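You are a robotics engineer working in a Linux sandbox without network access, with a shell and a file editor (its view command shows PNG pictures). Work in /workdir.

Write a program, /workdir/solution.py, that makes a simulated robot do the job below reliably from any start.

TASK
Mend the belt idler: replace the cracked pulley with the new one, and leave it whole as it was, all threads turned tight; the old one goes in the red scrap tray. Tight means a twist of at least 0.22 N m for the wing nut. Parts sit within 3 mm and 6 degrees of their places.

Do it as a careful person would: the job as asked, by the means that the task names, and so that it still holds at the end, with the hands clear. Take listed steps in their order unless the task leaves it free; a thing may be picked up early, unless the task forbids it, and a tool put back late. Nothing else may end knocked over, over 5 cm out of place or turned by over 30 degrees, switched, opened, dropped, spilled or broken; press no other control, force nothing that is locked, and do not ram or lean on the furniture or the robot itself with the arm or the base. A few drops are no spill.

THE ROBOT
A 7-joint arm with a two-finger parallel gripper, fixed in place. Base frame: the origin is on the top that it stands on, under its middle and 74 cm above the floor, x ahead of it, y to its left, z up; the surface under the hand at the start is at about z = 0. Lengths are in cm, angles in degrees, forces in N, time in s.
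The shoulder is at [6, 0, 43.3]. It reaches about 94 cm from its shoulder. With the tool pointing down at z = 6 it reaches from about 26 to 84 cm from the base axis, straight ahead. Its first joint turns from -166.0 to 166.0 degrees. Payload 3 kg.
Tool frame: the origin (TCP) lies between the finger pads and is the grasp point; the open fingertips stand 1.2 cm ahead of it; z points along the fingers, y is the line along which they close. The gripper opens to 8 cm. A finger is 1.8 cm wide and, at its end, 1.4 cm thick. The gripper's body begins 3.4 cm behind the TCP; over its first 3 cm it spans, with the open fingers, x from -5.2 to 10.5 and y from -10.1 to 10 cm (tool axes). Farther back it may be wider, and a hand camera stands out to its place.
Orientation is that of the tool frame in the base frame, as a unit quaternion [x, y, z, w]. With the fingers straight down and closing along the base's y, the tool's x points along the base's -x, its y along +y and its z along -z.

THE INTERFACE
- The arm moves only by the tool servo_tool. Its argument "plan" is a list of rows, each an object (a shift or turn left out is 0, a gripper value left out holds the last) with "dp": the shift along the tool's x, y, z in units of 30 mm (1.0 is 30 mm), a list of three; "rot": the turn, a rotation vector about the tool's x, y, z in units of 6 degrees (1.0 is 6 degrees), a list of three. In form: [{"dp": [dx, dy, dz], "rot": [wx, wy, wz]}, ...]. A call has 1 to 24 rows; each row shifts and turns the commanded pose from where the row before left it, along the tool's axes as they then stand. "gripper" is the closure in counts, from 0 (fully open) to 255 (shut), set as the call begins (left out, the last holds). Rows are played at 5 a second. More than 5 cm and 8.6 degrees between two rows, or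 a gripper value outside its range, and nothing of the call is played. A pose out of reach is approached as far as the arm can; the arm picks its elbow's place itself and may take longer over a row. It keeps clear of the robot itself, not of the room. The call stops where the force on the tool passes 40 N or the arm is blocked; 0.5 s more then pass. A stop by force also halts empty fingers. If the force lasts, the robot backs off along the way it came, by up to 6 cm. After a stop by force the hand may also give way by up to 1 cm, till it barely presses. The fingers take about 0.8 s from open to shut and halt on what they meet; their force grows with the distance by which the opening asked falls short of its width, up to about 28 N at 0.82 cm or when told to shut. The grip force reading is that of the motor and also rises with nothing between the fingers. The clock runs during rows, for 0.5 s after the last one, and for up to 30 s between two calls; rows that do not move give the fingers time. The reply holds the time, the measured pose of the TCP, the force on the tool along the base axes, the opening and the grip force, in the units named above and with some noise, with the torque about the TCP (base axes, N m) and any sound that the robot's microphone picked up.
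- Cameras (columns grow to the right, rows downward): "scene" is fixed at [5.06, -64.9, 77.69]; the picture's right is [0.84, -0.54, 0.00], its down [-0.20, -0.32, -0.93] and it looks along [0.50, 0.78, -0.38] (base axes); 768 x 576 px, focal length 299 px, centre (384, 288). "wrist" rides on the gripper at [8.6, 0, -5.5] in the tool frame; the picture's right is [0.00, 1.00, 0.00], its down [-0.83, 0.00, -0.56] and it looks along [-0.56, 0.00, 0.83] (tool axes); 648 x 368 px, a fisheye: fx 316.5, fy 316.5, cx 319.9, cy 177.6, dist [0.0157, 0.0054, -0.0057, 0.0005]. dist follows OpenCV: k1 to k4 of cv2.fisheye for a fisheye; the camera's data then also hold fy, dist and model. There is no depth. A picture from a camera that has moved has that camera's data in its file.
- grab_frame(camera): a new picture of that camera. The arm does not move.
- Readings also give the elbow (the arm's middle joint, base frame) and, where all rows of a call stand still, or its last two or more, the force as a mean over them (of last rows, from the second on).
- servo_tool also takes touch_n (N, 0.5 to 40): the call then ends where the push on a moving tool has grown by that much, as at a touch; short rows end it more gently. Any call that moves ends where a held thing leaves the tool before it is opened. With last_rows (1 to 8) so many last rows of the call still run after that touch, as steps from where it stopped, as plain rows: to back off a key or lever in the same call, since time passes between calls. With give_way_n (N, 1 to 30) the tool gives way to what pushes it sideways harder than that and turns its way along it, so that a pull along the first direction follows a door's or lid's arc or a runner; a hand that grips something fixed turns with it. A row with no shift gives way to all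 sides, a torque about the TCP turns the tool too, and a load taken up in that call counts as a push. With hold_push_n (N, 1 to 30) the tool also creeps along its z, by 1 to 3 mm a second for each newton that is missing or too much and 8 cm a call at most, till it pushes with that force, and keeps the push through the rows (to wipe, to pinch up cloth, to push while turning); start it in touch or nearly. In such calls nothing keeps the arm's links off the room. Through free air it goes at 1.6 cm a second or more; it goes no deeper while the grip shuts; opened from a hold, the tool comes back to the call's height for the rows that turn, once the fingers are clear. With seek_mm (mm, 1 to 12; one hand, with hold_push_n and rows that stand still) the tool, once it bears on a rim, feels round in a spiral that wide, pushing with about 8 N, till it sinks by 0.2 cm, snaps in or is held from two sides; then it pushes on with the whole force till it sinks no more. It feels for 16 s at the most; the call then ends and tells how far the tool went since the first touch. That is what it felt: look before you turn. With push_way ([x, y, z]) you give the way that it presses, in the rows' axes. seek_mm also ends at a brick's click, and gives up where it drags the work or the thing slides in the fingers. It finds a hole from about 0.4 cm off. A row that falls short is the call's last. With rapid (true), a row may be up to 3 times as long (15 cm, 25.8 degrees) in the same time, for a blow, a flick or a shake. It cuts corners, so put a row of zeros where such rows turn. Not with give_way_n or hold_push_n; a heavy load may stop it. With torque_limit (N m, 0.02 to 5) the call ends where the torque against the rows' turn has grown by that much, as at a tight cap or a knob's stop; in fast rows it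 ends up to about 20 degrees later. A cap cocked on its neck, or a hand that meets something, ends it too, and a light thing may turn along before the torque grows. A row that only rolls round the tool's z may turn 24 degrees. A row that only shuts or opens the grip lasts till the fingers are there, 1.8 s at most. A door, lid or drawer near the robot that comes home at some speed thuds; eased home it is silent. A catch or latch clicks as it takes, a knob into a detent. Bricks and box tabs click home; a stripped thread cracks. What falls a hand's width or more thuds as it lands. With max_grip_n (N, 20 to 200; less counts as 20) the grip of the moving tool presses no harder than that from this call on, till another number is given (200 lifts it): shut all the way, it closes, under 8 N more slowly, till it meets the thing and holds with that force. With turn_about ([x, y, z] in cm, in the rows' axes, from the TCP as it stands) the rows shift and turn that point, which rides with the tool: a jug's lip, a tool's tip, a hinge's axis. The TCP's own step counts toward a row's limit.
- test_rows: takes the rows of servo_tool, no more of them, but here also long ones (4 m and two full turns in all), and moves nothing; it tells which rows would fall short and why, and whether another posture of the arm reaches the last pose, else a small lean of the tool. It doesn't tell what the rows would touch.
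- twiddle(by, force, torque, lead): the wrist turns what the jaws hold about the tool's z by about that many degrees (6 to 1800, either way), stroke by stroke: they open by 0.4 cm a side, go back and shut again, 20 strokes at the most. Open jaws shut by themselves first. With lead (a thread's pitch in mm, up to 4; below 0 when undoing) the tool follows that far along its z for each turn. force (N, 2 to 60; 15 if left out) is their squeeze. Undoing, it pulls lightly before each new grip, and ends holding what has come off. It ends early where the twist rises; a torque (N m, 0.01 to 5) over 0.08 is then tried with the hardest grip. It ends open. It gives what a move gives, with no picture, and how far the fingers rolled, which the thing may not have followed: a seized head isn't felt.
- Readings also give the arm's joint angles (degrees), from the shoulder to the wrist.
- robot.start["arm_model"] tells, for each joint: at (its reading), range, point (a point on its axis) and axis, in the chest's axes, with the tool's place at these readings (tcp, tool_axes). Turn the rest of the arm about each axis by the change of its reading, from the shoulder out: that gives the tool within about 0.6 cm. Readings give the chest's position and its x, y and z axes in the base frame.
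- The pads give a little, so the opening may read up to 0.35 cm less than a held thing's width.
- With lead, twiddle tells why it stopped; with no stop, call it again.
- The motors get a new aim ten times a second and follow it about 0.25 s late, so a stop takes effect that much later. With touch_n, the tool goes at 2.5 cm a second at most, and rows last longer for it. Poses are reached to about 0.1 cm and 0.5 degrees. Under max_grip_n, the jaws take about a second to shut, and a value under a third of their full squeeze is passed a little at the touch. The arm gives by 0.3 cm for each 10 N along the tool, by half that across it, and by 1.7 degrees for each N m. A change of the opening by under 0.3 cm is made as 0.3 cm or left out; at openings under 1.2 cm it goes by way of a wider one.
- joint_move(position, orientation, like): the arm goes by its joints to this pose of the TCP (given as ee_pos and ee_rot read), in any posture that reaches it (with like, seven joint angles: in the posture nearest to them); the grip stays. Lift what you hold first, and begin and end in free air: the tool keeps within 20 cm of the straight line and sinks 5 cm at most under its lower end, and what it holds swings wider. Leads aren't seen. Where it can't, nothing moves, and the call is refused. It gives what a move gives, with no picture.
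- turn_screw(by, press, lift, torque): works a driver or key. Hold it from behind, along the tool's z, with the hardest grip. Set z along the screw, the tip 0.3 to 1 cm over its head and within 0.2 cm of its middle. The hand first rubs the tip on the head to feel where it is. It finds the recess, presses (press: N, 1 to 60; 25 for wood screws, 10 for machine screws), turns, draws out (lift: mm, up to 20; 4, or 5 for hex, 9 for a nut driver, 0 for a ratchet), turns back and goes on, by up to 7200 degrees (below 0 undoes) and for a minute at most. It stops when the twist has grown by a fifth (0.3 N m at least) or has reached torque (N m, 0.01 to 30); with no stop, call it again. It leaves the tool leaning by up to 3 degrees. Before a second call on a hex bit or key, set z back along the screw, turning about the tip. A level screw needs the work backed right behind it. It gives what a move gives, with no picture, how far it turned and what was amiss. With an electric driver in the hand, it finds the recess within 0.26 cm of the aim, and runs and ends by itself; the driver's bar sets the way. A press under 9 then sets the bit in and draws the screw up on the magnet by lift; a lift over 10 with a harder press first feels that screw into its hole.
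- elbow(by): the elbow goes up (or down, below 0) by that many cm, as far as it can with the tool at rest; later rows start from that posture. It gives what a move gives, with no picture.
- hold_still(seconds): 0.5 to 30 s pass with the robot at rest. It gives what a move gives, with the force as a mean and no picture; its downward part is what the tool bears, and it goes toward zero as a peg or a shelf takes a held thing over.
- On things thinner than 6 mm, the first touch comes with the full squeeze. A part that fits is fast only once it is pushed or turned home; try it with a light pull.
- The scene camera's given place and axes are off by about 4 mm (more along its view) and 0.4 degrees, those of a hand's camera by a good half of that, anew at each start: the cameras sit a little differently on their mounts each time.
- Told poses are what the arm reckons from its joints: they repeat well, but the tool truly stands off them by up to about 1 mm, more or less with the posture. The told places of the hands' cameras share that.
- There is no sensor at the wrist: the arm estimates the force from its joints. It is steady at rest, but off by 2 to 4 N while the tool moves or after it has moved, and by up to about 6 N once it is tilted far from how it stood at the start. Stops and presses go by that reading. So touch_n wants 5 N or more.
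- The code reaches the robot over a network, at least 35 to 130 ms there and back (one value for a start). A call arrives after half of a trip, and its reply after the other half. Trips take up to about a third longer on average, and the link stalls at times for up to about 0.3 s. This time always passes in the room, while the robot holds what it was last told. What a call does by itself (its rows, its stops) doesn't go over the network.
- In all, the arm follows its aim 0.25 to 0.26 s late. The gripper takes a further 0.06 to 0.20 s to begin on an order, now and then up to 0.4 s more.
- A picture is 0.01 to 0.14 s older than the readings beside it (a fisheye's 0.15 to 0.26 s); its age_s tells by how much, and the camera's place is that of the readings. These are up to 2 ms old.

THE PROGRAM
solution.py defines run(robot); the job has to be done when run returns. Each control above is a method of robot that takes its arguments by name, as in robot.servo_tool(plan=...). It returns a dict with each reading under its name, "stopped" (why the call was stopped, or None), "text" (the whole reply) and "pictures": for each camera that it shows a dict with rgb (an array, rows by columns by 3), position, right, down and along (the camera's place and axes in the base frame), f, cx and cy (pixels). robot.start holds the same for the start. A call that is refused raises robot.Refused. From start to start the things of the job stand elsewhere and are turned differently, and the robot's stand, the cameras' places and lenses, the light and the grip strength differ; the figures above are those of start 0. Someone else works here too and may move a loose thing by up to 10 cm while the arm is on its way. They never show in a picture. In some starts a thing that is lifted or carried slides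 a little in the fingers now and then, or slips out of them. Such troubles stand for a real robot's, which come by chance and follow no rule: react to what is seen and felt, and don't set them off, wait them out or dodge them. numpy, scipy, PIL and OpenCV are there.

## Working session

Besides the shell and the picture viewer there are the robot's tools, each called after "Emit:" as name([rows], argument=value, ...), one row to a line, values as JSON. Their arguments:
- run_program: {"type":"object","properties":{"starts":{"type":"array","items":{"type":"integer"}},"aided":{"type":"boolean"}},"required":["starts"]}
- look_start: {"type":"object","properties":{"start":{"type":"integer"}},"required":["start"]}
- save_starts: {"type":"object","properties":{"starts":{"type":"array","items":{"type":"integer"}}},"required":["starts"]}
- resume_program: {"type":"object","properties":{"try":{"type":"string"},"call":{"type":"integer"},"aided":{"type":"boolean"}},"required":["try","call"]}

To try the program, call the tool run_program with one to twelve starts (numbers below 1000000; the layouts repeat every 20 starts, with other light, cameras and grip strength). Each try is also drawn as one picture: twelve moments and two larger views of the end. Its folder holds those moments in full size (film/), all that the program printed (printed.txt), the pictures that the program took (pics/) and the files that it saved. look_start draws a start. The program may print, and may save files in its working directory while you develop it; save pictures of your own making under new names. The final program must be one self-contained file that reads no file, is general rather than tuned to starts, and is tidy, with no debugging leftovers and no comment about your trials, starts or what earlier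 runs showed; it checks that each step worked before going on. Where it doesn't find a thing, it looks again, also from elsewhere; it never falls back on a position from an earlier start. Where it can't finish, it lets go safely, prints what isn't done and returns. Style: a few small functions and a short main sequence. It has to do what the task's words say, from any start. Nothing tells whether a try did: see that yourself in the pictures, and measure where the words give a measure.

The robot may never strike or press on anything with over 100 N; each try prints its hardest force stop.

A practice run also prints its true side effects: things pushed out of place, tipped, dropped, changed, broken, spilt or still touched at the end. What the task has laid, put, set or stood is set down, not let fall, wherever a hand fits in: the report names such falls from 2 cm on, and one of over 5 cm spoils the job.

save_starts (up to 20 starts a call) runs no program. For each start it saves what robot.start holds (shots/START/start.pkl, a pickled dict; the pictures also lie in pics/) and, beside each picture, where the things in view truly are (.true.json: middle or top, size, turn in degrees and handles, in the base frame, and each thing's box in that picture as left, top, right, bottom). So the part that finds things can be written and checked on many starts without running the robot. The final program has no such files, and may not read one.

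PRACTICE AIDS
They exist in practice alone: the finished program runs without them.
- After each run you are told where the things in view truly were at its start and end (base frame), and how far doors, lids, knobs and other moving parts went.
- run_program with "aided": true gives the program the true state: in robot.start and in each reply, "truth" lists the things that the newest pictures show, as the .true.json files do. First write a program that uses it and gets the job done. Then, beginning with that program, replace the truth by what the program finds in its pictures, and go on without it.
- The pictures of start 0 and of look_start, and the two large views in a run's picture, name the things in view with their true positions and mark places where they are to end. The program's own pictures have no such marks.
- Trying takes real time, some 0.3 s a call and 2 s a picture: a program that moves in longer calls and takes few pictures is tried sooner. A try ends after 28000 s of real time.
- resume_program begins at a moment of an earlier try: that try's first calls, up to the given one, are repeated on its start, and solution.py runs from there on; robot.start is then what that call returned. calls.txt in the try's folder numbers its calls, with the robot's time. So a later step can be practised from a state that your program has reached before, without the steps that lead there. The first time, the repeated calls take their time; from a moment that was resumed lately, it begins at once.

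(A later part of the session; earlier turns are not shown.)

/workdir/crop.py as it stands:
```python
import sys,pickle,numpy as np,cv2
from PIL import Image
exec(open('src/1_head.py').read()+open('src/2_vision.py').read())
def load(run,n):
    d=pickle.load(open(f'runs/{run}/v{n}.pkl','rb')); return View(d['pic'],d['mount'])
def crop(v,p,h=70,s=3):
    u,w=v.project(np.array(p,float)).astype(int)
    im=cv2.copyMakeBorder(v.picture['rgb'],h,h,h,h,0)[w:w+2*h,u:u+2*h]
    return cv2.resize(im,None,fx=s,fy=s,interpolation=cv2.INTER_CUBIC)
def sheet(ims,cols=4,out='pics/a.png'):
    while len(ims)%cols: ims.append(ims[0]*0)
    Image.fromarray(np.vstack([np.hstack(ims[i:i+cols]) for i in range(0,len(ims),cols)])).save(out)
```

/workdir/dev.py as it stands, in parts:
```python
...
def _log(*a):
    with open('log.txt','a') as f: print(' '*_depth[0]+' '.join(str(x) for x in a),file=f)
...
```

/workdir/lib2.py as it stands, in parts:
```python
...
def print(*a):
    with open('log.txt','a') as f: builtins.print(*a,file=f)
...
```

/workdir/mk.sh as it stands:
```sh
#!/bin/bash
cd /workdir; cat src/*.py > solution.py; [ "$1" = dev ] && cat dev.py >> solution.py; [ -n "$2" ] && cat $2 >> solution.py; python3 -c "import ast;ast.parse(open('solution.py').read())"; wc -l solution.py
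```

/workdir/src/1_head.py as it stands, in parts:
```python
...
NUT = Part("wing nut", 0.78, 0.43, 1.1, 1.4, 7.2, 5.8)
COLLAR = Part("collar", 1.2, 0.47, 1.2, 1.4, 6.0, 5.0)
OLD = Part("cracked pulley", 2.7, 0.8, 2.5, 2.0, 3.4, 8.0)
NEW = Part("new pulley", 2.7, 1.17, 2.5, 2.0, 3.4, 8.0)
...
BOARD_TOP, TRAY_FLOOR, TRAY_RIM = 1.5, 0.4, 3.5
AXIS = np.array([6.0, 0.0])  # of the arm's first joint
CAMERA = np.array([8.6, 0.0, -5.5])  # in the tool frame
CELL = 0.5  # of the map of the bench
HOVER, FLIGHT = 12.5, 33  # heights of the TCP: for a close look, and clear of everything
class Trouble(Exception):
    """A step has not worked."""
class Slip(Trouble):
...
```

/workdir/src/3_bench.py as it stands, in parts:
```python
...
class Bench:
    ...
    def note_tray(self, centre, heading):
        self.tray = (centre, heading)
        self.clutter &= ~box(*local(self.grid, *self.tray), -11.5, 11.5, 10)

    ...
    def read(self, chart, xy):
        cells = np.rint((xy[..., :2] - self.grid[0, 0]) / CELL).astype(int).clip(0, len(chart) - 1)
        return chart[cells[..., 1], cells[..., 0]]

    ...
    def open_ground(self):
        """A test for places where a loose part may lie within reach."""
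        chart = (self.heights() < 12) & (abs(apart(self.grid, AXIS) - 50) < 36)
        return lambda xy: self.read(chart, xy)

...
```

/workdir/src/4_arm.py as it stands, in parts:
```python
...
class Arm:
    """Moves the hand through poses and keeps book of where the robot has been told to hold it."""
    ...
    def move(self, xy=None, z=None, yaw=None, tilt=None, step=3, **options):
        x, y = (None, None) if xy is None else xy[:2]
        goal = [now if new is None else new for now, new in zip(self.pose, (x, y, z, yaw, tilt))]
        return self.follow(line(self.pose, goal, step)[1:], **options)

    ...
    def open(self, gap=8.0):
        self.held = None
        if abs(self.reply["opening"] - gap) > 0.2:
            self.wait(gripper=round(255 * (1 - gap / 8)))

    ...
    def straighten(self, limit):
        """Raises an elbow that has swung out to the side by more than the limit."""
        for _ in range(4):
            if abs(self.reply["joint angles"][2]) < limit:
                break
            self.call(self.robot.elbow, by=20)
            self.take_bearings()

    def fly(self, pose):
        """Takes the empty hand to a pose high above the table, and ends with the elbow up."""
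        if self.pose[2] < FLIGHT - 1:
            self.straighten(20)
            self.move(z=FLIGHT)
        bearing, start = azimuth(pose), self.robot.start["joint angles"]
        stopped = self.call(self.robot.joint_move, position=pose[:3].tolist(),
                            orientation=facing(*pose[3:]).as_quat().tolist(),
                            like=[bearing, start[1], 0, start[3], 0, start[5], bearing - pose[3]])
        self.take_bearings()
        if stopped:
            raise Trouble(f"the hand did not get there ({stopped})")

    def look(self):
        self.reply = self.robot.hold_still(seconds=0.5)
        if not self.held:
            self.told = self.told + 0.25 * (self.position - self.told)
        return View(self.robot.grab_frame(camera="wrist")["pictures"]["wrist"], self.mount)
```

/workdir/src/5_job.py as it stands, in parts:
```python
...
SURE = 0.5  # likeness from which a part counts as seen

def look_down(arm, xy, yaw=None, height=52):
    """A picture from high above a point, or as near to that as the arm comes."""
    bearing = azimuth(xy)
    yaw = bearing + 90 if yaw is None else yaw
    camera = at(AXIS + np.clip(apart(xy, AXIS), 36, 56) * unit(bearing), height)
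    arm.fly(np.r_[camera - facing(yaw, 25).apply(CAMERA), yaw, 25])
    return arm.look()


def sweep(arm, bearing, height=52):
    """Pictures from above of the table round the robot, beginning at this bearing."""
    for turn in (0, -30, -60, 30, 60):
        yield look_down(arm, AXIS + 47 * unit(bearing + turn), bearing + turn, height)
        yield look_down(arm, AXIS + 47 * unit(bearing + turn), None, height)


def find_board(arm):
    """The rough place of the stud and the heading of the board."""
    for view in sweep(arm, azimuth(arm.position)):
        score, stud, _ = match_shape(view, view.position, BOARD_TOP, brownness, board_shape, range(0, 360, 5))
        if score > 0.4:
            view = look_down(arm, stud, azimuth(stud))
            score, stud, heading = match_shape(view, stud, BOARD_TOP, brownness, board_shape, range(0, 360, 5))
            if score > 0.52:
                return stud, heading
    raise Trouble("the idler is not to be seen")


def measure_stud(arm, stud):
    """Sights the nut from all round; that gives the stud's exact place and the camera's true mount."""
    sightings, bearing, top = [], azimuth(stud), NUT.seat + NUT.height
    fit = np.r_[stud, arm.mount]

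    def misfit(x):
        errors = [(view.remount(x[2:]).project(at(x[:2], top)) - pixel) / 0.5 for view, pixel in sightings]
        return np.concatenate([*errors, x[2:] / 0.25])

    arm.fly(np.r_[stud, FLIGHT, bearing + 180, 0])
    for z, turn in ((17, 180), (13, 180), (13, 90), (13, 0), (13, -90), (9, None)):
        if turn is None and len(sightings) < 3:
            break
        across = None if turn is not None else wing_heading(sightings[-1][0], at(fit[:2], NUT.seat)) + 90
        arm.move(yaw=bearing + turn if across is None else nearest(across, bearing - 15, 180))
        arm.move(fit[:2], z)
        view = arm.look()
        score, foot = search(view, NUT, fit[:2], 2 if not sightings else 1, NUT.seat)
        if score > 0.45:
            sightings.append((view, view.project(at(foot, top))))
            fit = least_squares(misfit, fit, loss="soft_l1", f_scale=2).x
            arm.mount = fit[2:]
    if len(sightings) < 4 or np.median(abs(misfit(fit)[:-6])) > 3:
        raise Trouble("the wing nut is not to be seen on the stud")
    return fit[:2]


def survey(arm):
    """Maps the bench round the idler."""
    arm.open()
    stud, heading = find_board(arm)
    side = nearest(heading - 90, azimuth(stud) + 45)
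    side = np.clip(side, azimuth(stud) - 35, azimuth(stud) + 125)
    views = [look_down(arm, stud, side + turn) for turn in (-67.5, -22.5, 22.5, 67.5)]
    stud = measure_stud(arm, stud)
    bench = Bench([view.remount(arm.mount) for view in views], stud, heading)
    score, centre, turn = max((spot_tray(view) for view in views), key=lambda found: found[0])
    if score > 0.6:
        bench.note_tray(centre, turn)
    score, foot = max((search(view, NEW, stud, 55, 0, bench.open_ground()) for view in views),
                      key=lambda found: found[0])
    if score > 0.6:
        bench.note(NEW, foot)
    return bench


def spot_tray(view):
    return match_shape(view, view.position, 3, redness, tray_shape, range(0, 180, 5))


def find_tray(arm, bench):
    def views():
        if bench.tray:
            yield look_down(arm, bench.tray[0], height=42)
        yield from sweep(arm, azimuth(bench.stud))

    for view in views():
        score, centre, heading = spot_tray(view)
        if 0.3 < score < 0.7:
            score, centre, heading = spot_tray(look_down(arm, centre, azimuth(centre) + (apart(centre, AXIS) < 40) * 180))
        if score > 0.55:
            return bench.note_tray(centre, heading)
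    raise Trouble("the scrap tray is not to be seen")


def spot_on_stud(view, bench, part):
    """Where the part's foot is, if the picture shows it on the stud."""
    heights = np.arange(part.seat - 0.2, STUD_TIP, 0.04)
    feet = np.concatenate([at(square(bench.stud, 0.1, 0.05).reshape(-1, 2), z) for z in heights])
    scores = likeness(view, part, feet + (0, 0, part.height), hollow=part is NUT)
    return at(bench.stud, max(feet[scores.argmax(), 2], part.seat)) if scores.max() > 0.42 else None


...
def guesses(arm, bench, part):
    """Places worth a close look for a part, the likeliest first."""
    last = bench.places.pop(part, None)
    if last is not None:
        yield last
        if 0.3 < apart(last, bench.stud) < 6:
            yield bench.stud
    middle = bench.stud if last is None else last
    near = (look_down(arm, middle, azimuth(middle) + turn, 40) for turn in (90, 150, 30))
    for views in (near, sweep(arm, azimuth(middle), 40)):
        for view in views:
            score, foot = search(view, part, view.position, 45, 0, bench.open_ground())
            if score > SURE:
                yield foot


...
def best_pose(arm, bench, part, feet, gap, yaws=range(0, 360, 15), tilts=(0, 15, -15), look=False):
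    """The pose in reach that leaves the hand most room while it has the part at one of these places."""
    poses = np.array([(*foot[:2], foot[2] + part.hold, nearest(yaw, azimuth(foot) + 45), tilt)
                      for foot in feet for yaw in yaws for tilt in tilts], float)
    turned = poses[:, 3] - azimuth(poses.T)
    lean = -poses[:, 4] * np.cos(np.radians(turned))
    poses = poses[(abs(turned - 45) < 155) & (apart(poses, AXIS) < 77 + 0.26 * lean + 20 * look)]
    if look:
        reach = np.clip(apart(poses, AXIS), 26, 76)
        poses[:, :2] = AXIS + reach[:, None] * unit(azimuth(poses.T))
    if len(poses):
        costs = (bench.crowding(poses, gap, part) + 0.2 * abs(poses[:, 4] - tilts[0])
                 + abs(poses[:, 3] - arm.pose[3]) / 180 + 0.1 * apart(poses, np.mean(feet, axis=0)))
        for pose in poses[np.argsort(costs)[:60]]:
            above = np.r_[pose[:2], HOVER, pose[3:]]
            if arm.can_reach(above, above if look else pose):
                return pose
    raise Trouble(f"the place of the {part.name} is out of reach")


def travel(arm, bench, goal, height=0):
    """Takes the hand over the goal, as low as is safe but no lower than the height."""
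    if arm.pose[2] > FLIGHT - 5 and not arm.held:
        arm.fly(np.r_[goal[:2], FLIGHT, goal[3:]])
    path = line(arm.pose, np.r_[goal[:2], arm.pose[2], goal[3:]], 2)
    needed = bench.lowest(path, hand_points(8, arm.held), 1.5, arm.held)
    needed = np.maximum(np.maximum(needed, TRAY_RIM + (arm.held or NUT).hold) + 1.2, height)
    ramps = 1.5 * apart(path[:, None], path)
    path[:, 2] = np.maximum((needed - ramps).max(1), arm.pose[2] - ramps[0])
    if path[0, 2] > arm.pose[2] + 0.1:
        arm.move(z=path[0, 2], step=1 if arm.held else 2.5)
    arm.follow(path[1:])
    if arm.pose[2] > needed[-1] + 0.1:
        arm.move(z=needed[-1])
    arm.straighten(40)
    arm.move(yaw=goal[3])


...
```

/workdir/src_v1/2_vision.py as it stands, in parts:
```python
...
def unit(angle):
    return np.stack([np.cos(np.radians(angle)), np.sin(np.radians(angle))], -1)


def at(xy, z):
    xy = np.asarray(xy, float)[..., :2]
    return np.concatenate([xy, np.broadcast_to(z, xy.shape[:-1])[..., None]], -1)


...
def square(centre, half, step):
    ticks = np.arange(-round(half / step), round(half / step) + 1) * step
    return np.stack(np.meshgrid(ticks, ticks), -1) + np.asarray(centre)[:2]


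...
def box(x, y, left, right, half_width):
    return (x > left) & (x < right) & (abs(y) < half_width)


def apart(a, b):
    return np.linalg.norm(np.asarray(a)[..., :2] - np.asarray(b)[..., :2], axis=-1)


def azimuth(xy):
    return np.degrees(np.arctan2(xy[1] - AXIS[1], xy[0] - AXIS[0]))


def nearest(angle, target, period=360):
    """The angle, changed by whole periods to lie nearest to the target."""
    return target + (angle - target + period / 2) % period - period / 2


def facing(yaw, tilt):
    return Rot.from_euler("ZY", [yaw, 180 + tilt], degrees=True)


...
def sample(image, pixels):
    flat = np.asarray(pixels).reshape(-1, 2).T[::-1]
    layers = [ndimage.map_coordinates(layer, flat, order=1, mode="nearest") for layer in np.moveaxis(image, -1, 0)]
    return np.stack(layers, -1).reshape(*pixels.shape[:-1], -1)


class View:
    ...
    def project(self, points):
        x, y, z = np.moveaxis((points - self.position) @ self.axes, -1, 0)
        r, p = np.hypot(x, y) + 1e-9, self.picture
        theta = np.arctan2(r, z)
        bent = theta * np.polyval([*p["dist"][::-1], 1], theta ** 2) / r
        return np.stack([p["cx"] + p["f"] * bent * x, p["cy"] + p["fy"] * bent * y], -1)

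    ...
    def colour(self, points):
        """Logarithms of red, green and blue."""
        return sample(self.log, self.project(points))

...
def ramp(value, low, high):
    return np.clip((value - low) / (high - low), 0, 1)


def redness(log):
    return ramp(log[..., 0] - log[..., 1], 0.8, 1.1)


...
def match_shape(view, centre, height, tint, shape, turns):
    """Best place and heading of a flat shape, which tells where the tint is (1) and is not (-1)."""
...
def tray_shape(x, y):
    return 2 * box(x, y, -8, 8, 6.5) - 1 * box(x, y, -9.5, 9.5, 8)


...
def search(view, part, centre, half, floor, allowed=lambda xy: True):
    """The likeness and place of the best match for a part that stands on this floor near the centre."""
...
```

View /workdir/runs/022_start59/film.png

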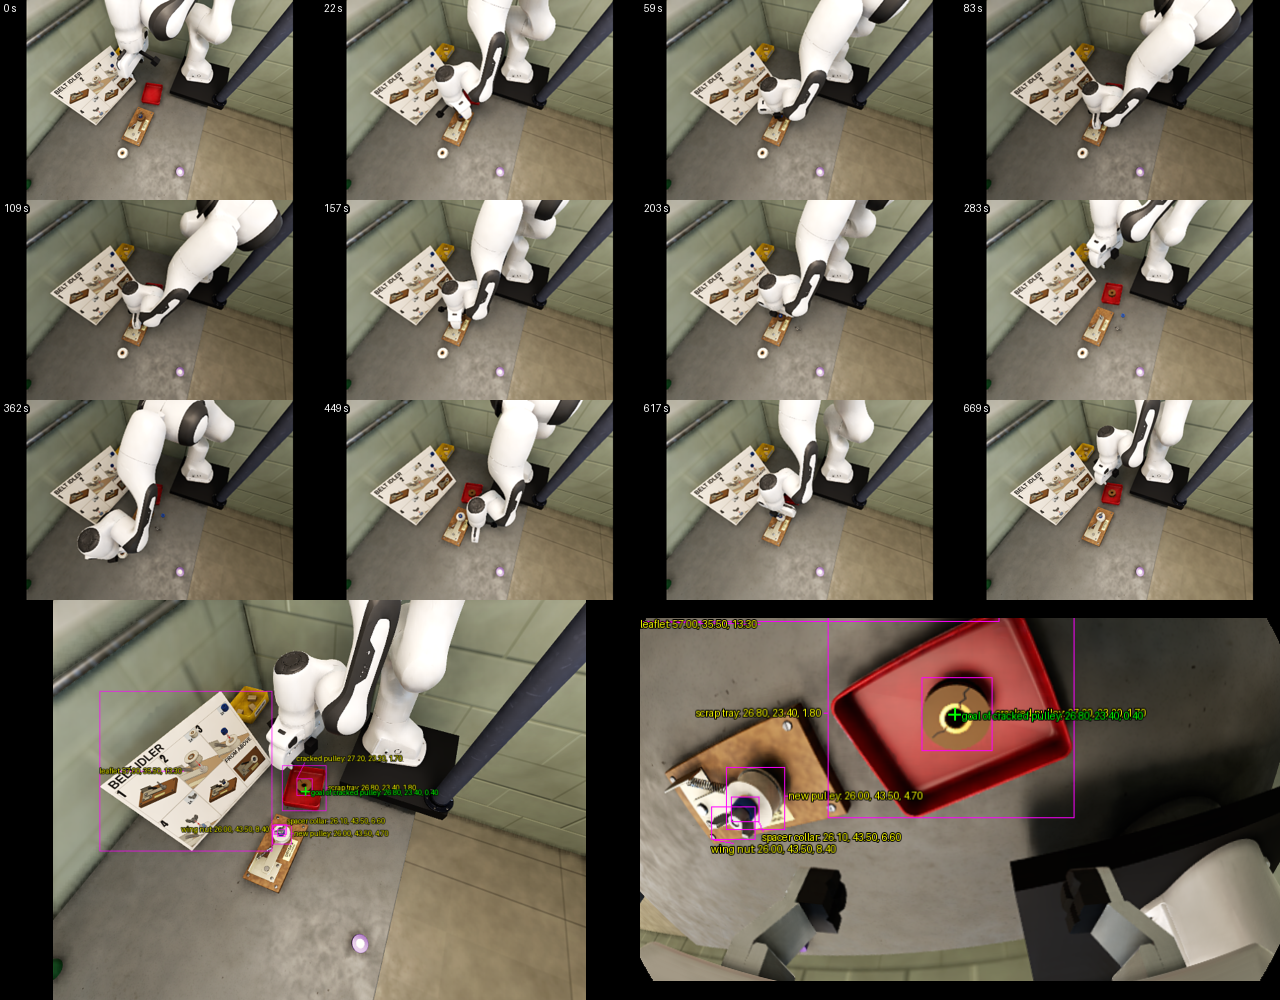

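```bash
cd /workdir; cat > t10.py <<'E'
exec(open('crop.py').read())
import re,glob
def red2(log):
    r,g,b=np.moveaxis(log,-1,0)
    return ramp(r-g-abs(g-b),0.25,0.45)
rows=[]
for f in sorted(glob.glob('runs/02[012]*/log.txt')):
    r=f.split('/')[1]; t=open(f).read()
    L=re.findall(r'match_shape\(v(\d+),\[[^]]*\],3\) -> \(([0-9.-]+),(\[.*\]),(\d+)\)',t)
    out=[]
    for n,s,c,h in L[4:7]+L[:1]:
        v=load(r,n); s2,c2,h2=match_shape(v,v.position,3,red2,tray_shape,range(0,180,5))
        out.append('%s>%.2f(%.1f,%d)'%(s,s2,apart(c2,eval(c)),h2-int(h)))
    print(r,*out)
E
python3 t10.py
```

```text
020_start20 0.93>0.84(0.0,0) 0.82>0.69(0.6,0)
020_start23 0.91>0.81(0.0,0) 0.75>0.66(0.7,0)
020_start24 0.86>0.76(0.4,0) 0.81>0.67(0.7,0)
020_start25 0.84>0.74(0.0,0) 0.84>0.71(0.4,5)
020_start26 0.93>0.79(0.0,0) 0.89>0.73(0.3,0)
020_start27 0.65>0.88(0.0,0) 0.52>0.87(0.0,0) 0.78>0.72(0.4,0) 0.59>0.59(0.5,-5)
020_start28 0.93>0.82(0.0,0) 0.90>0.76(0.2,0)
020_start29 0.90>0.80(0.0,0) 0.77>0.69(0.8,0)
020_start30 0.90>0.76(0.0,0) 0.85>0.70(0.6,0)
020_start42 0.86>0.73(0.0,0) 0.84>0.67(0.8,0)
021_start31 0.88>0.77(0.0,0) 0.83>0.69(0.4,0)
021_start32 0.87>0.74(0.0,0) 0.80>0.66(1.4,0)
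021_start33 0.86>0.73(0.6,0) 0.77>0.65(0.6,0)
021_start34 0.86>0.73(0.4,0) 0.86>0.72(0.5,0)
021_start35 0.86>0.80(0.0,5) 0.85>0.73(0.1,5)
021_start36 0.94>0.84(0.0,0) 0.91>0.80(0.3,0)
021_start37 0.88>0.74(0.0,0) 0.86>0.70(2.0,-85)
021_start38 0.90>0.79(0.6,0) 0.93>0.79(0.7,0)
021_start39 0.90>0.87(0.0,0) 0.58>0.59(1.6,-90)
021_start40 0.93>0.83(0.0,0) 0.83>0.73(0.5,0)
021_start41 0.95>0.85(0.0,0) 0.85>0.69(0.3,0)
021_start48 0.90>0.79(0.0,0) 0.88>0.73(0.3,0)
022_start44 0.87>0.75(0.4,0) 0.74>0.63(0.0,0) 0.73>0.63(0.0,0) 0.81>0.66(1.0,0)
022_start49 0.91>0.82(0.0,0) 0.79>0.72(0.4,0) 0.80>0.72(0.4,0) 0.77>0.70(0.3,0)
022_start55 0.84>0.77(0.4,0) 0.72>0.65(0.4,0) 0.72>0.65(0.4,0) 0.86>0.69(0.1,5)
022_start56 0.94>0.84(0.0,0) 0.81>0.72(0.0,0) 0.79>0.72(0.0,0) 0.89>0.73(0.5,0)
022_start59 0.77>0.89(0.0,0) 0.62>0.78(0.0,0) 0.54>0.77(0.0,0) 0.57>0.58(2.0,-100)
022_start60 0.94>0.85(0.0,0) 0.81>0.73(0.0,0) 0.80>0.73(0.0,0) 0.85>0.73(0.2,0)
022_start62 0.86>0.76(0.6,0) 0.74>0.64(0.4,0) 0.73>0.64(0.6,0) 0.81>0.68(0.7,0)
022_start80 0.93>0.83(0.0,0) 0.79>0.71(0.4,0) 0.79>0.72(0.6,0) 0.85>0.75(0.5,0)
```

```bash
cd /workdir; cat > t11.py <<'E'
exec(open('crop.py').read())
import re,glob
def red2(log):
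    r,g,b=np.moveaxis(log,-1,0)
    return ramp(r-g-abs(g-b),0.25,0.45)
def red3(log):
    r,g,b=np.moveaxis(log,-1,0)
    k=ramp(np.exp(r-g)-1-2*abs(g-b),0.35,0.65)
    return k
ims=[]
for r,i in [('022_start59',5),('020_start27',5),('022_start44',5),('021_start34',4),('021_start39',0)]:
    t=open(f'runs/{r}/log.txt').read()
    L=re.findall(r'match_shape\(v(\d+),\[[^]]*\],3\) -> \(([0-9.-]+),(\[.*\]),(\d+)\)',t)
    n,s,c,h=L[i]; v=load(r,n); g=at(square(eval(c),14,.1)[:-1,:-1],3)
    col=v.colour(g); rgb=sample(v.picture['rgb'].astype(np.float32),v.project(g)).astype(np.uint8)
    gray=lambda a:np.dstack([np.clip(a*255,0,255).astype(np.uint8)]*3)
    ims+=[rgb,gray((col[...,0]-col[...,1])/2.5),gray(redness(col)),gray(red2(col)),gray(red3(col))]
    print(r,(col[140,[10,60,90,110,140,170]]-col[140,[10,60,90,110,140,170],1:2])[:,[0,2]].round(2).tolist())
sheet(ims,5)
E
python3 t11.py
```

```text
022_start59 [[0.009999999776482582, 0.009999999776482582], [0.0, 0.009999999776482582], [1.2400000095367432, 0.05000000074505806], [1.190000057220459, 0.03999999910593033], [0.75, -0.019999999552965164], [0.8700000047683716, -0.15000000596046448]]
020_start27 [[-0.019999999552965164, 0.029999999329447746], [1.2999999523162842, 0.05999999865889549], [1.090000033378601, 0.05999999865889549], [0.9700000286102295, 0.05000000074505806], [0.8899999856948853, 0.05999999865889549], [0.7599999904632568, 0.029999999329447746]]
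022_start44 [[0.019999999552965164, -0.009999999776482582], [1.6799999475479126, 0.15000000596046448], [1.8600000143051147, 0.10000000149011612], [0.75, -0.6299999952316284], [0.4099999964237213, -0.6600000262260437], [1.8600000143051147, 0.12999999523162842]]
021_start34 [[-0.019999999552965164, 0.029999999329447746], [0.05000000074505806, -0.029999999329447746], [1.8799999952316284, 0.11999999731779099], [1.8200000524520874, 0.11999999731779099], [1.9900000095367432, 0.18000000715255737], [1.8700000047683716, 0.10999999940395355]]
021_start39 [[-0.009999999776482582, 0.009999999776482582], [-0.009999999776482582, 0.019999999552965164], [1.7400000095367432, 0.05000000074505806], [1.8700000047683716, 0.20000000298023224], [1.7999999523162842, 0.20000000298023224], [1.6299999952316284, 0.15000000596046448]]
```

View /workdir/pics/a.png

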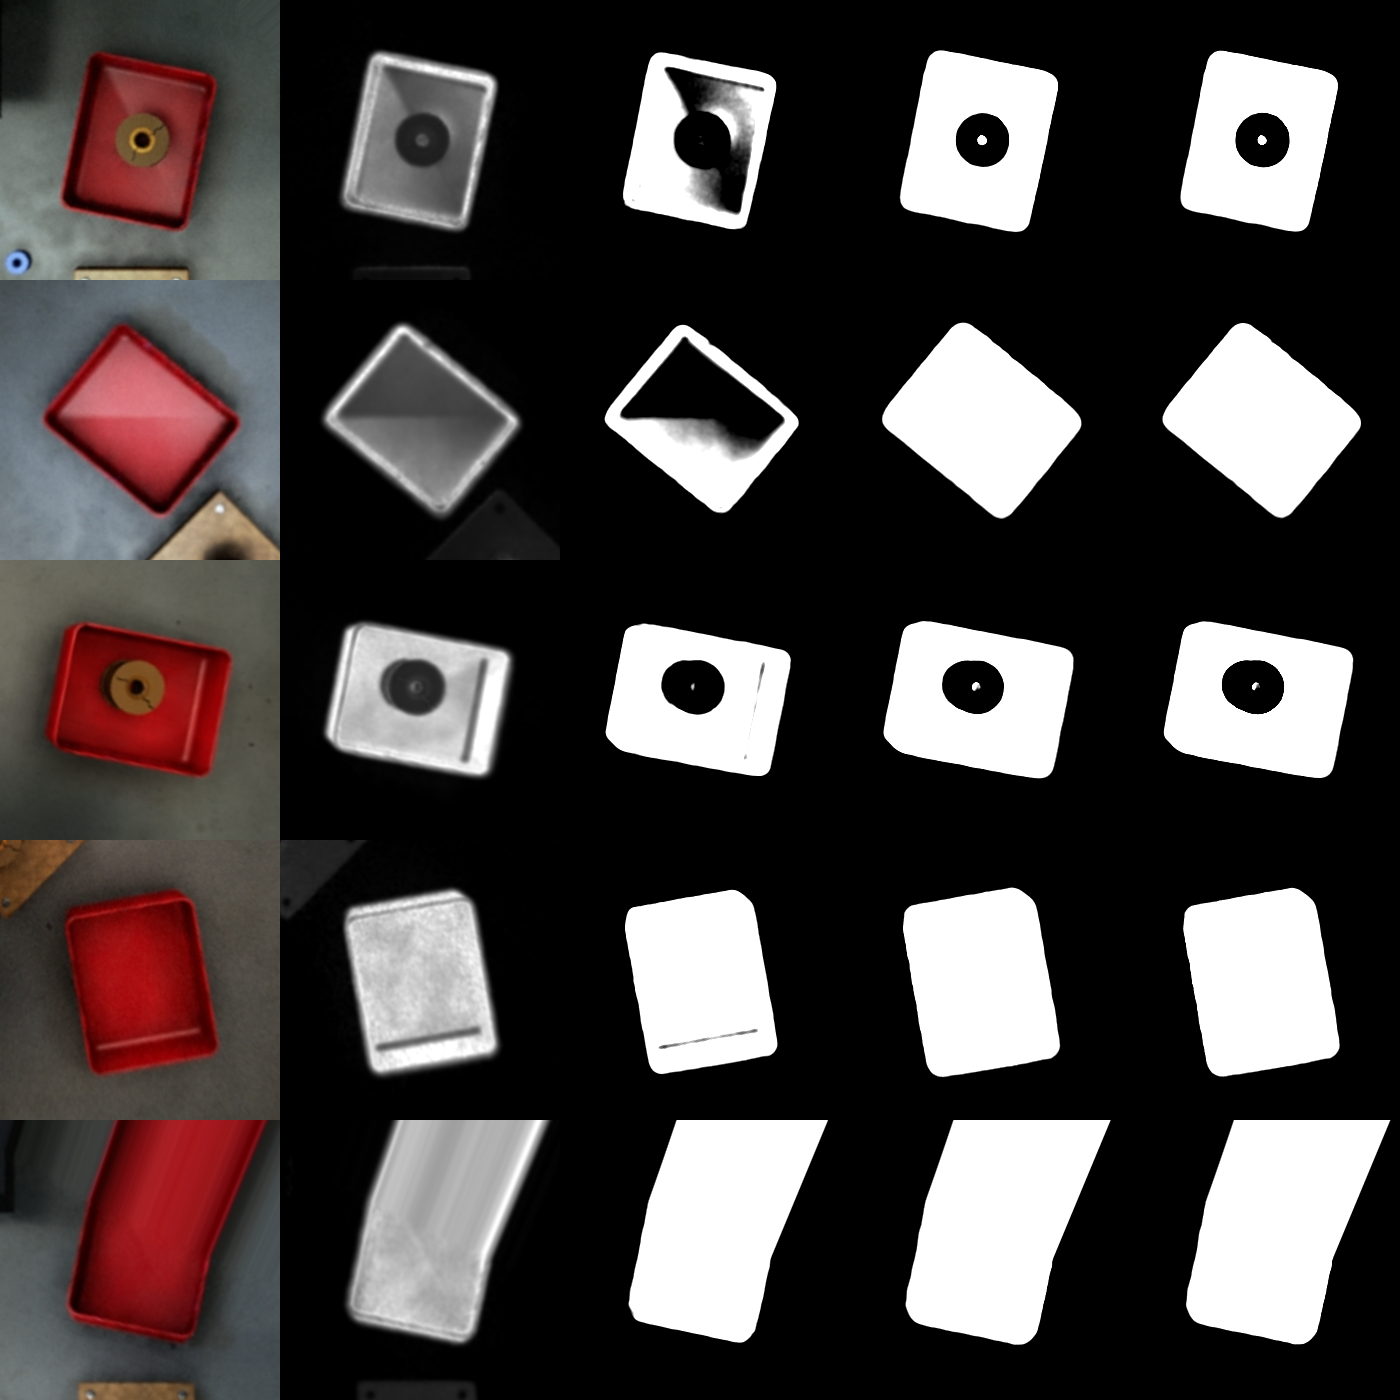

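```bash
cd /workdir; cat > ed.py <<'E'
def sub(p,*pairs):
    s=open(p).read()
    for a,b in pairs:
        assert s.count(a)==1,(p,a,s.count(a))
        s=s.replace(a,b)
    open(p,'w').write(s)
def between(p,a,b,new):
    s=open(p).read(); i=s.index(a); j=s.index(b,i) if b else len(s)
    open(p,'w').write(s[:i]+new+s[j:])
E
python3 - <<'E'
from ed import *
sub('src/2_vision.py',('return ramp(log[..., 0] - log[..., 1], 0.8, 1.1)','return ramp(log[..., 0] - log[..., 1] - abs(log[..., 1] - log[..., 2]), 0.25, 0.45)'),
('    return 2 * box(x, y, -8, 8, 6.5) - 1 * box(x, y, -9.5, 9.5, 8)','    """The tray, whatever lies in its middle."""\n    return 2 * box(x, y, -8.4, 8.4, 6.9) - 1 * box(x, y, -4, 4, 3) - 1 * box(x, y, -10, 10, 8.5)'))
sub('src/4_arm.py',('''        if self.pose[2] < FLIGHT - 1:
            self.straighten(20)
            self.move(z=FLIGHT)
''','''        if self.pose[2] < FLIGHT - 1:
            self.straighten(20)
            self.move(z=max(self.pose[2], HOVER))
            self.move(within(self.pose, FOLDED, 80), FLIGHT)
'''))
sub('src/1_head.py',('CAMERA =','FOLDED = 38  # a raised hand that comes nearer to that axis puts the elbow out behind the robot\nCAMERA ='))
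sub('src/2_vision.py',('def nearest(','''def within(xy, near, far):
    """The point, moved along its radius from the robot until its distance is within these bounds."""
    return AXIS + np.clip(apart(xy, AXIS), near, far)[..., None] * unit(azimuth(xy))


def nearest('''),('np.arctan2(xy[1] - AXIS[1], xy[0] - AXIS[0])','np.arctan2(xy[..., 1] - AXIS[1], xy[..., 0] - AXIS[0])'))
between('src/5_job.py','def look_down','def find_board','''def look_down(arm, xy, turn=90, height=52):
    """A picture from high above a point, or as near to that as is safe, with the hand turned from outward."""
    yaw = azimuth(xy) + turn
    camera = at(within(xy, FOLDED + 4 - 10 * unit(turn)[0], 56), height)
    arm.fly(np.r_[camera - facing(yaw, 25).apply(CAMERA), yaw, 25])
    return arm.look()


def look_about(arm, xy, height=52):
    """Pictures from above of a place, and then of the table to both sides of it."""
    for swing in (0, -25, 25, -50, 50):
        for turn in (90, 150, 40):
            yield look_down(arm, AXIS + 48 * unit(azimuth(xy) + swing) if swing else xy, turn, height)


''')
between('src/5_job.py','    for view in sweep(arm, azimuth(arm.position))','def measure_stud','''    for view in look_about(arm, within(arm.position, 48, 48)):
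        score, stud, _ = match_shape(view, view.position, BOARD_TOP, brownness, board_shape, range(0, 360, 5))
        if score > 0.4:
            view = look_down(arm, stud, 20)
            score, stud, heading = match_shape(view, stud, BOARD_TOP, brownness, board_shape, range(0, 360, 5))
            if score > 0.52:
                return stud, heading
    raise Trouble("the idler is not to be seen")


''')
sub('src/5_job.py',('''    side = nearest(heading - 90, azimuth(stud) + 45)
    side = np.clip(side, azimuth(stud) - 35, azimuth(stud) + 125)
''','''    side = np.clip(nearest(heading - 90 - azimuth(stud), 45), -35, 125)
'''),
('''    middle = bench.stud if last is None else last
    near = (look_down(arm, middle, azimuth(middle) + turn, 40) for turn in (90, 150, 30))
    for views in (near, sweep(arm, azimuth(middle), 40)):
        for view in views:
            score, foot = search(view, part, view.position, 45, 0, bench.open_ground())
            if score > SURE:
                yield foot
''','''    for view in look_about(arm, bench.stud if last is None else last, 42):
        score, foot = search(view, part, view.position, 45, 0, bench.open_ground())
        if score > SURE:
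            yield foot
'''),
('azimuth(poses.T)\n    lean','azimuth(poses)\n    lean'),
('''        reach = np.clip(apart(poses, AXIS), 26, 76)
        poses[:, :2] = AXIS + reach[:, None] * unit(azimuth(poses.T))
''','''        poses[:, :2] = within(poses, 26, 76)
'''),
('arm.fly(np.r_[goal[:2], FLIGHT, goal[3:]])','arm.fly(np.r_[within(goal, FOLDED, 70), FLIGHT, goal[3:]])'),
('arm.fly(np.r_[stud, FLIGHT, bearing + 180, 0])','arm.fly(np.r_[within(stud, FOLDED, 70), FLIGHT, bearing + 180, 0])'))
between('src/5_job.py','def find_tray','def spot_on_stud','''def find_tray(arm, bench):
    for view in look_about(arm, bench.tray[0] if bench.tray else bench.stud, 42):
        score, centre, heading = spot_tray(view)
        if 0.4 < score < 0.7:
            score, centre, heading = spot_tray(look_down(arm, centre, 90, 42))
        if score > 0.65:
            return bench.note_tray(centre, heading)
    raise Trouble("the scrap tray is not to be seen")


''')
E
cat > t10.py <<'E'
exec(open('crop.py').read())
import re,glob
for f in sorted(glob.glob('runs/02[012]*/log.txt')):
    r=f.split('/')[1]; t=open(f).read()
    L=re.findall(r'match_shape\(v(\d+),\[[^]]*\],3\) -> \(([0-9.-]+),(\[.*\]),(\d+)\)',t)
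    out=[]
    for n,s,c,h in L[4:7]+L[:1]:
        v=load(r,n); s2,c2,h2=match_shape(v,v.position,3,redness,tray_shape,range(0,180,5))
        out.append('%s>%.2f(%.1f,%d)'%(s,s2,apart(c2,eval(c)),h2-int(h)))
    L=re.findall(r'match_shape\(v(\d+),\[[^]]*\],1.50\) -> \(([0-9.-]+),(\[.*\]),(\d+)\)',t)
    n,s,c,h=L[-1]; v=load(r,n); s2,c2,h2=match_shape(v,eval(c),1.5,brownness,board_shape,range(0,360,5))
    print(r,*out,'| board %s>%.2f'%(s,s2))
E
python3 t10.py; bash mk.sh dev
```

```text
020_start20 0.93>0.93(0.0,0) 0.82>0.83(0.2,0) | board 0.69>0.69
020_start23 0.91>0.93(0.0,0) 0.75>0.74(0.1,0) | board 0.70>0.70
020_start24 0.86>0.90(0.0,0) 0.81>0.81(0.2,0) | board 0.70>0.70
020_start25 0.84>0.89(0.0,0) 0.84>0.88(0.8,0) | board 0.68>0.68
020_start26 0.93>0.96(0.0,0) 0.89>0.92(0.1,0) | board 0.74>0.74
020_start27 0.65>0.93(0.0,0) 0.52>0.93(0.0,0) 0.78>0.74(0.0,0) 0.59>0.55(0.6,0) | board 0.67>0.67
020_start28 0.93>0.93(0.0,0) 0.90>0.90(0.2,0) | board 0.64>0.64
020_start29 0.90>0.85(0.0,0) 0.77>0.78(0.2,0) | board 0.70>0.70
020_start30 0.90>0.92(0.0,0) 0.85>0.89(0.6,0) | board 0.68>0.68
020_start42 0.86>0.90(0.0,0) 0.84>0.87(0.2,0) | board 0.77>0.77
021_start31 0.88>0.93(0.0,0) 0.83>0.89(0.5,0) | board 0.76>0.76
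021_start32 0.87>0.89(0.0,0) 0.80>0.81(0.2,0) | board 0.68>0.68
021_start33 0.86>0.90(0.0,0) 0.77>0.75(0.4,0) | board 0.65>0.65
021_start34 0.86>0.89(0.4,0) 0.86>0.91(0.1,0) | board 0.72>0.72
021_start35 0.86>0.89(0.0,5) 0.85>0.88(0.1,5) | board 0.69>0.69
021_start36 0.94>0.94(0.0,0) 0.91>0.94(0.3,0) | board 0.74>0.74
021_start37 0.88>0.92(0.0,0) 0.86>0.87(0.2,0) | board 0.74>0.74
021_start38 0.90>0.92(0.4,0) 0.93>0.93(0.7,0) | board 0.66>0.66
021_start39 0.90>0.93(0.0,0) 0.58>0.54(0.9,0) | board 0.67>0.67
021_start40 0.93>0.93(0.0,0) 0.83>0.86(0.4,0) | board 0.72>0.72
021_start41 0.95>0.93(0.0,0) 0.85>0.83(0.3,0) | board 0.70>0.70
021_start48 0.90>0.93(0.0,0) 0.88>0.91(0.6,0) | board 0.66>0.66
022_start44 0.87>0.89(0.0,0) 0.74>0.88(0.0,0) 0.73>0.87(0.0,0) 0.81>0.80(0.4,0) | board 0.65>0.65
022_start49 0.91>0.87(0.4,0) 0.79>0.86(0.0,0) 0.80>0.87(0.0,0) 0.77>0.79(0.1,0) | board 0.70>0.70
022_start55 0.84>0.89(0.4,-5) 0.72>0.90(0.4,-5) 0.72>0.89(0.4,-5) 0.86>0.86(0.1,5) | board 0.68>0.68
022_start56 0.94>0.95(0.0,0) 0.81>0.95(0.0,0) 0.79>0.92(0.4,0) 0.89>0.92(0.1,0) | board 0.76>0.76
022_start59 0.77>0.92(0.0,0) 0.62>0.92(0.0,0) 0.54>0.93(0.0,0) 0.57>0.53(0.6,0) | board 0.63>0.63
022_start60 0.94>0.95(0.0,0) 0.81>0.95(0.0,0) 0.80>0.94(0.0,0) 0.85>0.86(0.2,0) | board 0.70>0.70
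022_start62 0.86>0.91(0.6,0) 0.74>0.91(0.0,0) 0.73>0.91(0.4,0) 0.81>0.87(0.2,0) | board 0.79>0.79
022_start80 0.93>0.94(0.0,0) 0.79>0.94(0.4,0) 0.79>0.92(0.6,0) 0.85>0.86(0.1,0) | board 0.70>0.70
984 solution.py
```

```bash
cd /workdir; cat > inject.py <<'E'

# ---- development only: let go of parts in mid-carry
_follow=Arm.follow; _rng=[None]; _drops=[0]; _P={NUT:.6,COLLAR:.6,OLD:.3,NEW:.4}; _MAX=3
def _f(s,poses,**o):
    if _rng[0] is None: _rng[0]=np.random.default_rng(int(abs(s.robot.start['pictures']['wrist']['rgb'].astype(int).sum())))
    r=_rng[0]
    if s.held and not o and len(poses)>3 and apart(poses[0],poses[-1])>5 and _drops[0]<_MAX and r.random()<_P[s.held]:
        _drops[0]+=1; k=int(r.integers(1,len(poses)-1)); part=s.held; s.held=None
        _follow(s,poses[:k]); p=s.position; _follow(s,poses[k:k+2],gripper=0)
        _log('!! DROP',part.name,p); raise Slip(part)
    return _follow(s,poses,**o)
Arm.follow=_f
E
bash mk.sh dev inject.py
```

```text
996 solution.py
```

Emit:
run_program(starts=[79,47,69,43,45,46,50,51,52,53], aided=true)

```text
start 79: the program ran to its end; ended at 478 s after 383 calls; force stops 0; side effects: none; picture: runs/023_start79/film.png
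truly, at the start (base frame, cm): new pulley middle [27.1, 66.1, 1.3], turned 53.0 degrees; spacer collar middle [26.0, 43.5, 6.6], turned -90.0 degrees; wing nut middle [26.0, 43.5, 8.4], turned -90.0 degrees; cracked pulley middle [26.0, 43.5, 4.7], turned -90.0 degrees; red scrap tray top [26.8, 23.4, 0.4], turned -78.0 degrees; leaflet middle [57.0, 35.5, 13.3], turned -101.0 degrees; scrap tray middle [26.8, 23.4, 1.8], turned -78.0 degrees
truly, at the end (base frame, cm): 
Stopped: the cracked pulley has moved. Not done: put the cracked pulley in the scrap tray; fit the new pulley; fit the collar; fit and tighten the wing nut; check that the cracked pulley is still in the tray.

start 47: the program ran to its end; ended at 1464 s after 1138 calls; force stops 0; side effects: none; picture: runs/023_start47/film.png
truly, at the start (base frame, cm): new pulley middle [62.0, 29.3, 1.3], turned -2.0 degrees; spacer collar middle [49.1, 12.4, 6.6], turned -135.0 degrees; wing nut middle [49.1, 12.4, 8.4], turned -135.0 degrees; cracked pulley middle [49.1, 12.4, 4.7], turned -135.0 degrees; red scrap tray top [40.4, -3.9, 0.4], turned -141.0 degrees; leaflet middle [68.2, -20.5, 13.3], turned -127.0 degrees; scrap tray middle [40.4, -3.9, 1.8], turned -141.0 degrees
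truly, at the end (base frame, cm): new pulley middle [49.2, 12.4, 4.7], turned -167.0 degrees; spacer collar middle [53.4, 4.1, 0.6], turned 107.0 degrees; wing nut middle [58.0, 7.0, 0.9], turned -113.0 degrees; cracked pulley middle [40.2, -4.1, 1.7], turned -75.0 degrees; red scrap tray top [40.4, -3.9, 0.4], turned -141.0 degrees; scrap tray middle [40.4, -3.9, 1.8], turned -141.0 degrees; leaflet middle [68.2, -20.5, 13.3], turned -127.0 degrees
Stopped: something is in the way of the collar. Not done: fit the collar; fit and tighten the wing nut; check that the cracked pulley is still in the tray.

start 69: the program ran to its end; ended at 245 s after 184 calls; force stops 0; side effects: none; picture: runs/023_start69/film.png
truly, at the start (base frame, cm): new pulley middle [51.2, 62.1, 1.3], turned -63.0 degrees; spacer collar middle [27.9, 33.6, 6.6], turned -135.0 degrees; wing nut middle [27.9, 33.6, 8.4], turned -135.0 degrees; cracked pulley middle [27.9, 33.6, 4.7], turned -135.0 degrees; red scrap tray top [7.0, 27.9, 0.4], turned -109.0 degrees; leaflet middle [49.0, 12.1, 13.3], turned -132.0 degrees
truly, at the end (base frame, cm): new pulley middle [51.2, 62.1, 1.3], turned -63.0 degrees; spacer collar middle [27.9, 33.6, 6.6], turned -135.0 degrees; wing nut middle [24.2, 42.2, 0.9], turned 14.0 degrees; cracked pulley middle [27.9, 33.6, 4.7], turned -135.0 degrees; red scrap tray top [7.0, 27.9, 0.4], turned -109.0 degrees; scrap tray middle [7.0, 27.9, 1.8], turned -109.0 degrees; ribbon reel middle [19.1, 70.0, 0.9], turned -144.0 degrees; leaflet middle [49.0, 12.1, 13.3], turned -132.0 degrees
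Stopped: the hand did not get there (out of reach). Not done: take off the wing nut; take off the collar; put the cracked pulley in the scrap tray; fit the new pulley; fit the collar; fit and tighten the wing nut; check that the cracked pulley is still in the tray.

start 43: the program ran to its end; ended at 754 s after 603 calls; force stops 5, the hardest at 45 N; side effects: none; picture: runs/023_start43/film.png
truly, at the start (base frame, cm): new pulley middle [15.5, 29.0, 1.3], turned 85.0 degrees; spacer collar middle [21.6, 51.3, 6.6], turned 45.0 degrees; wing nut middle [21.6, 51.3, 8.4], turned 45.0 degrees; cracked pulley middle [21.6, 51.3, 4.7], turned 45.0 degrees; red scrap tray top [45.4, 58.0, 0.4], turned 68.0 degrees; leaflet middle [-4.1, 69.6, 13.3], turned 30.0 degrees
truly, at the end (base frame, cm): new pulley middle [21.6, 51.3, 4.7], turned -85.0 degrees; spacer collar middle [21.6, 51.3, 6.6], turned 46.0 degrees; wing nut middle [31.0, 58.0, 0.8], turned 157.0 degrees; cracked pulley middle [45.4, 58.2, 1.7], turned 0.0 degrees; red scrap tray top [45.6, 58.0, 0.4], turned 68.0 degrees; scrap tray middle [45.6, 58.0, 1.8], turned 68.0 degrees; leaflet middle [-4.1, 69.6, 13.3], turned 30.0 degrees; ribbon reel middle [30.4, 14.8, 0.9], turned 36.0 degrees
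Stopped: the hand did not get there (stopped in row 6: the force on the tool passed its limit at 44 N (the readings are from after the stop); the commanded pose is now the measured one). Not done: fit and tighten the wing nut; check that the cracked pulley is still in the tray.

start 45: the program ran to its end; ended at 773 s after 550 calls; force stops 0; side effects: none; picture: runs/023_start45/film.png
truly, at the start (base frame, cm): new pulley middle [61.6, 34.7, 1.3], turned 173.0 degrees; spacer collar middle [51.5, 21.0, 6.6], turned 0.0 degrees; wing nut middle [51.5, 21.0, 8.4], turned 0.0 degrees; cracked pulley middle [51.5, 21.0, 4.7], turned 0.0 degrees; red scrap tray top [77.4, 35.0, 0.4], turned 7.0 degrees; oil can middle [-3.0, 62.0, 7.9], turned 12.0 degrees
truly, at the end (base frame, cm): new pulley middle [51.5, 21.0, 4.7], turned -34.0 degrees; spacer collar middle [51.5, 21.1, 6.6], turned 22.0 degrees; wing nut middle [51.5, 21.0, 8.4], turned 150.0 degrees; cracked pulley middle [77.1, 34.3, 1.7], turned 76.0 degrees; red scrap tray top [77.4, 35.0, 0.4], turned 7.0 degrees; scrap tray middle [77.4, 35.0, 1.8], turned 7.0 degrees; leaflet middle [57.7, 57.4, 13.3], turned -2.0 degrees; drum glide middle [96.7, 63.8, 1.2], turned 10.0 degrees; drum glide middle [102.0, 60.0, 1.2], turned 60.0 degrees; glide bin middle [102.0, 62.0, 2.3], turned 0.0 degrees

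start 46: the program ran to its end; ended at 1085 s after 861 calls; force stops 2, the hardest at 46 N; side effects: none; picture: runs/023_start46/film.png
truly, at the start (base frame, cm): new pulley middle [37.0, 21.7, 1.3], turned 167.0 degrees; spacer collar middle [35.7, 44.2, 6.6], turned 45.0 degrees; wing nut middle [35.7, 44.2, 8.4], turned 45.0 degrees; cracked pulley middle [35.7, 44.2, 4.7], turned 45.0 degrees; red scrap tray top [56.0, 50.7, 0.4], turned 29.0 degrees; ribbon reel middle [44.5, 7.8, 0.9], turned 36.0 degrees
truly, at the end (base frame, cm): new pulley middle [35.8, 44.2, 4.7], turned 61.0 degrees; spacer collar middle [35.8, 44.2, 6.6], turned 3.0 degrees; wing nut middle [38.7, 35.4, 0.9], turned -26.0 degrees; cracked pulley middle [56.0, 50.7, 1.7], turned 87.0 degrees; red scrap tray top [56.0, 50.7, 0.4], turned 29.0 degrees; leaflet middle [11.7, 49.8, 13.3], turned 49.0 degrees; oil can middle [-31.8, 34.7, 7.9], turned 57.0 degrees
Stopped: the robot refused a move (it found no way there; nothing moved). Not done: fit and tighten the wing nut; check that the cracked pulley is still in the tray.

start 50: the program ran to its end; ended at 662 s after 463 calls; force stops 0; side effects: none; picture: runs/023_start50/film.png
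truly, at the start (base frame, cm): new pulley middle [27.1, 19.7, 1.3], turned 153.0 degrees; spacer collar middle [51.5, 21.0, 6.6], turned 0.0 degrees; wing nut middle [51.5, 21.0, 8.4], turned 0.0 degrees; cracked pulley middle [51.5, 21.0, 4.7], turned 0.0 degrees; red scrap tray top [80.9, 20.0, 0.4], turned -19.0 degrees; ribbon reel middle [32.0, -11.0, 0.9], turned -9.0 degrees
truly, at the end (base frame, cm): new pulley middle [51.5, 21.0, 4.7], turned -12.0 degrees; spacer collar middle [51.6, 21.0, 6.6], turned -40.0 degrees; wing nut middle [51.5, 21.0, 8.4], turned -166.0 degrees; cracked pulley middle [80.0, 20.1, 1.7], turned -75.0 degrees; red scrap tray top [81.0, 20.0, 0.4], turned -18.0 degrees; scrap tray middle [81.0, 20.0, 1.8], turned -18.0 degrees; leaflet middle [54.7, 47.4, 13.3], turned 4.0 degrees

start 51: the program ran to its end; ended at 938 s after 724 calls; force stops 3, the hardest at 96 N; side effects: none; picture: runs/023_start51/film.png
truly, at the start (base frame, cm): new pulley middle [40.1, 9.5, 1.3], turned -177.0 degrees; spacer collar middle [35.7, 37.1, 6.6], turned 45.0 degrees; wing nut middle [35.7, 37.1, 8.4], turned 45.0 degrees; cracked pulley middle [35.7, 37.1, 4.7], turned 45.0 degrees; red scrap tray top [60.3, 55.3, 0.4], turned 15.0 degrees; ribbon reel middle [44.5, 0.7, 0.9], turned 36.0 degrees
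truly, at the end (base frame, cm): new pulley middle [35.7, 37.2, 4.7], turned 122.0 degrees; spacer collar middle [35.7, 37.2, 6.6], turned 92.0 degrees; wing nut middle [44.5, 27.2, 0.9], turned -117.0 degrees; cracked pulley middle [60.4, 53.6, 1.7], turned 105.0 degrees; red scrap tray top [60.3, 55.3, 0.4], turned 15.0 degrees; leaflet middle [23.3, 64.5, 13.3], turned 57.0 degrees; ribbon reel middle [44.5, 0.7, 0.9], turned 36.0 degrees; scrap tray middle [60.3, 55.3, 1.8], turned 15.0 degrees
Stopped: the wing nut has moved. Not done: fit and tighten the wing nut; check that the cracked pulley is still in the tray.

start 52: the program ran to its end; ended at 1256 s after 1010 calls; force stops 1, the hardest at 41 N; side effects: none; picture: runs/023_start52/film.png
truly, at the start (base frame, cm): new pulley middle [49.1, -2.3, 1.3], turned -1.0 degrees; spacer collar middle [56.5, 16.0, 6.6], turned 0.0 degrees; wing nut middle [56.5, 16.0, 8.4], turned 0.0 degrees; cracked pulley middle [56.5, 16.0, 4.7], turned 0.0 degrees; red scrap tray top [84.6, 7.3, 0.4], turned -22.0 degrees; leaflet middle [48.5, 36.6, 13.3], turned -1.0 degrees; oil can middle [2.0, 57.0, 7.9], turned 12.0 degrees
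truly, at the end (base frame, cm): new pulley middle [56.5, 16.0, 4.7], turned -81.0 degrees; spacer collar middle [56.6, 16.0, 6.6], turned -14.0 degrees; wing nut middle [54.8, 7.1, 0.9], turned -37.0 degrees; cracked pulley middle [84.6, 7.1, 1.7], turned 45.0 degrees; red scrap tray top [84.6, 7.3, 0.4], turned -22.0 degrees; leaflet middle [48.5, 36.6, 13.3], turned -1.0 degrees; ribbon reel middle [37.0, -16.0, 0.9], turned -9.0 degrees; scrap tray middle [84.6, 7.3, 1.8], turned -22.0 degrees
Stopped: the wing nut has moved. Not done: fit and tighten the wing nut; check that the cracked pulley is still in the tray.

start 53: the program ran to its end; ended at 349 s after 295 calls; force stops 0; side effects: none; picture: runs/023_start53/film.png
truly, at the start (base frame, cm): new pulley middle [57.2, 10.1, 1.3], turned 137.0 degrees; spacer collar middle [56.5, 26.0, 6.6], turned 0.0 degrees; wing nut middle [56.5, 26.0, 8.4], turned 0.0 degrees; cracked pulley middle [56.5, 26.0, 4.7], turned 0.0 degrees; red scrap tray top [85.3, 19.8, 0.4], turned -27.0 degrees; ribbon reel middle [37.0, -6.0, 0.9], turned -9.0 degrees
truly, at the end (base frame, cm): new pulley middle [57.2, 10.1, 1.3], turned 137.0 degrees; spacer collar middle [55.9, 31.0, 2.4], turned -25.0 degrees; wing nut middle [60.5, 27.3, 3.0], turned 142.0 degrees; cracked pulley middle [56.4, 26.0, 4.7], turned 1.0 degrees; red scrap tray top [85.3, 19.8, 0.4], turned -27.0 degrees; leaflet middle [53.7, 62.6, 13.3], turned -5.0 degrees; scrap tray middle [85.3, 19.8, 1.8], turned -27.0 degrees
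Stopped: the collar has moved. Not done: take off the collar; put the cracked pulley in the scrap tray; fit the new pulley; fit the collar; fit and tighten the wing nut; check that the cracked pulley is still in the tray.
```

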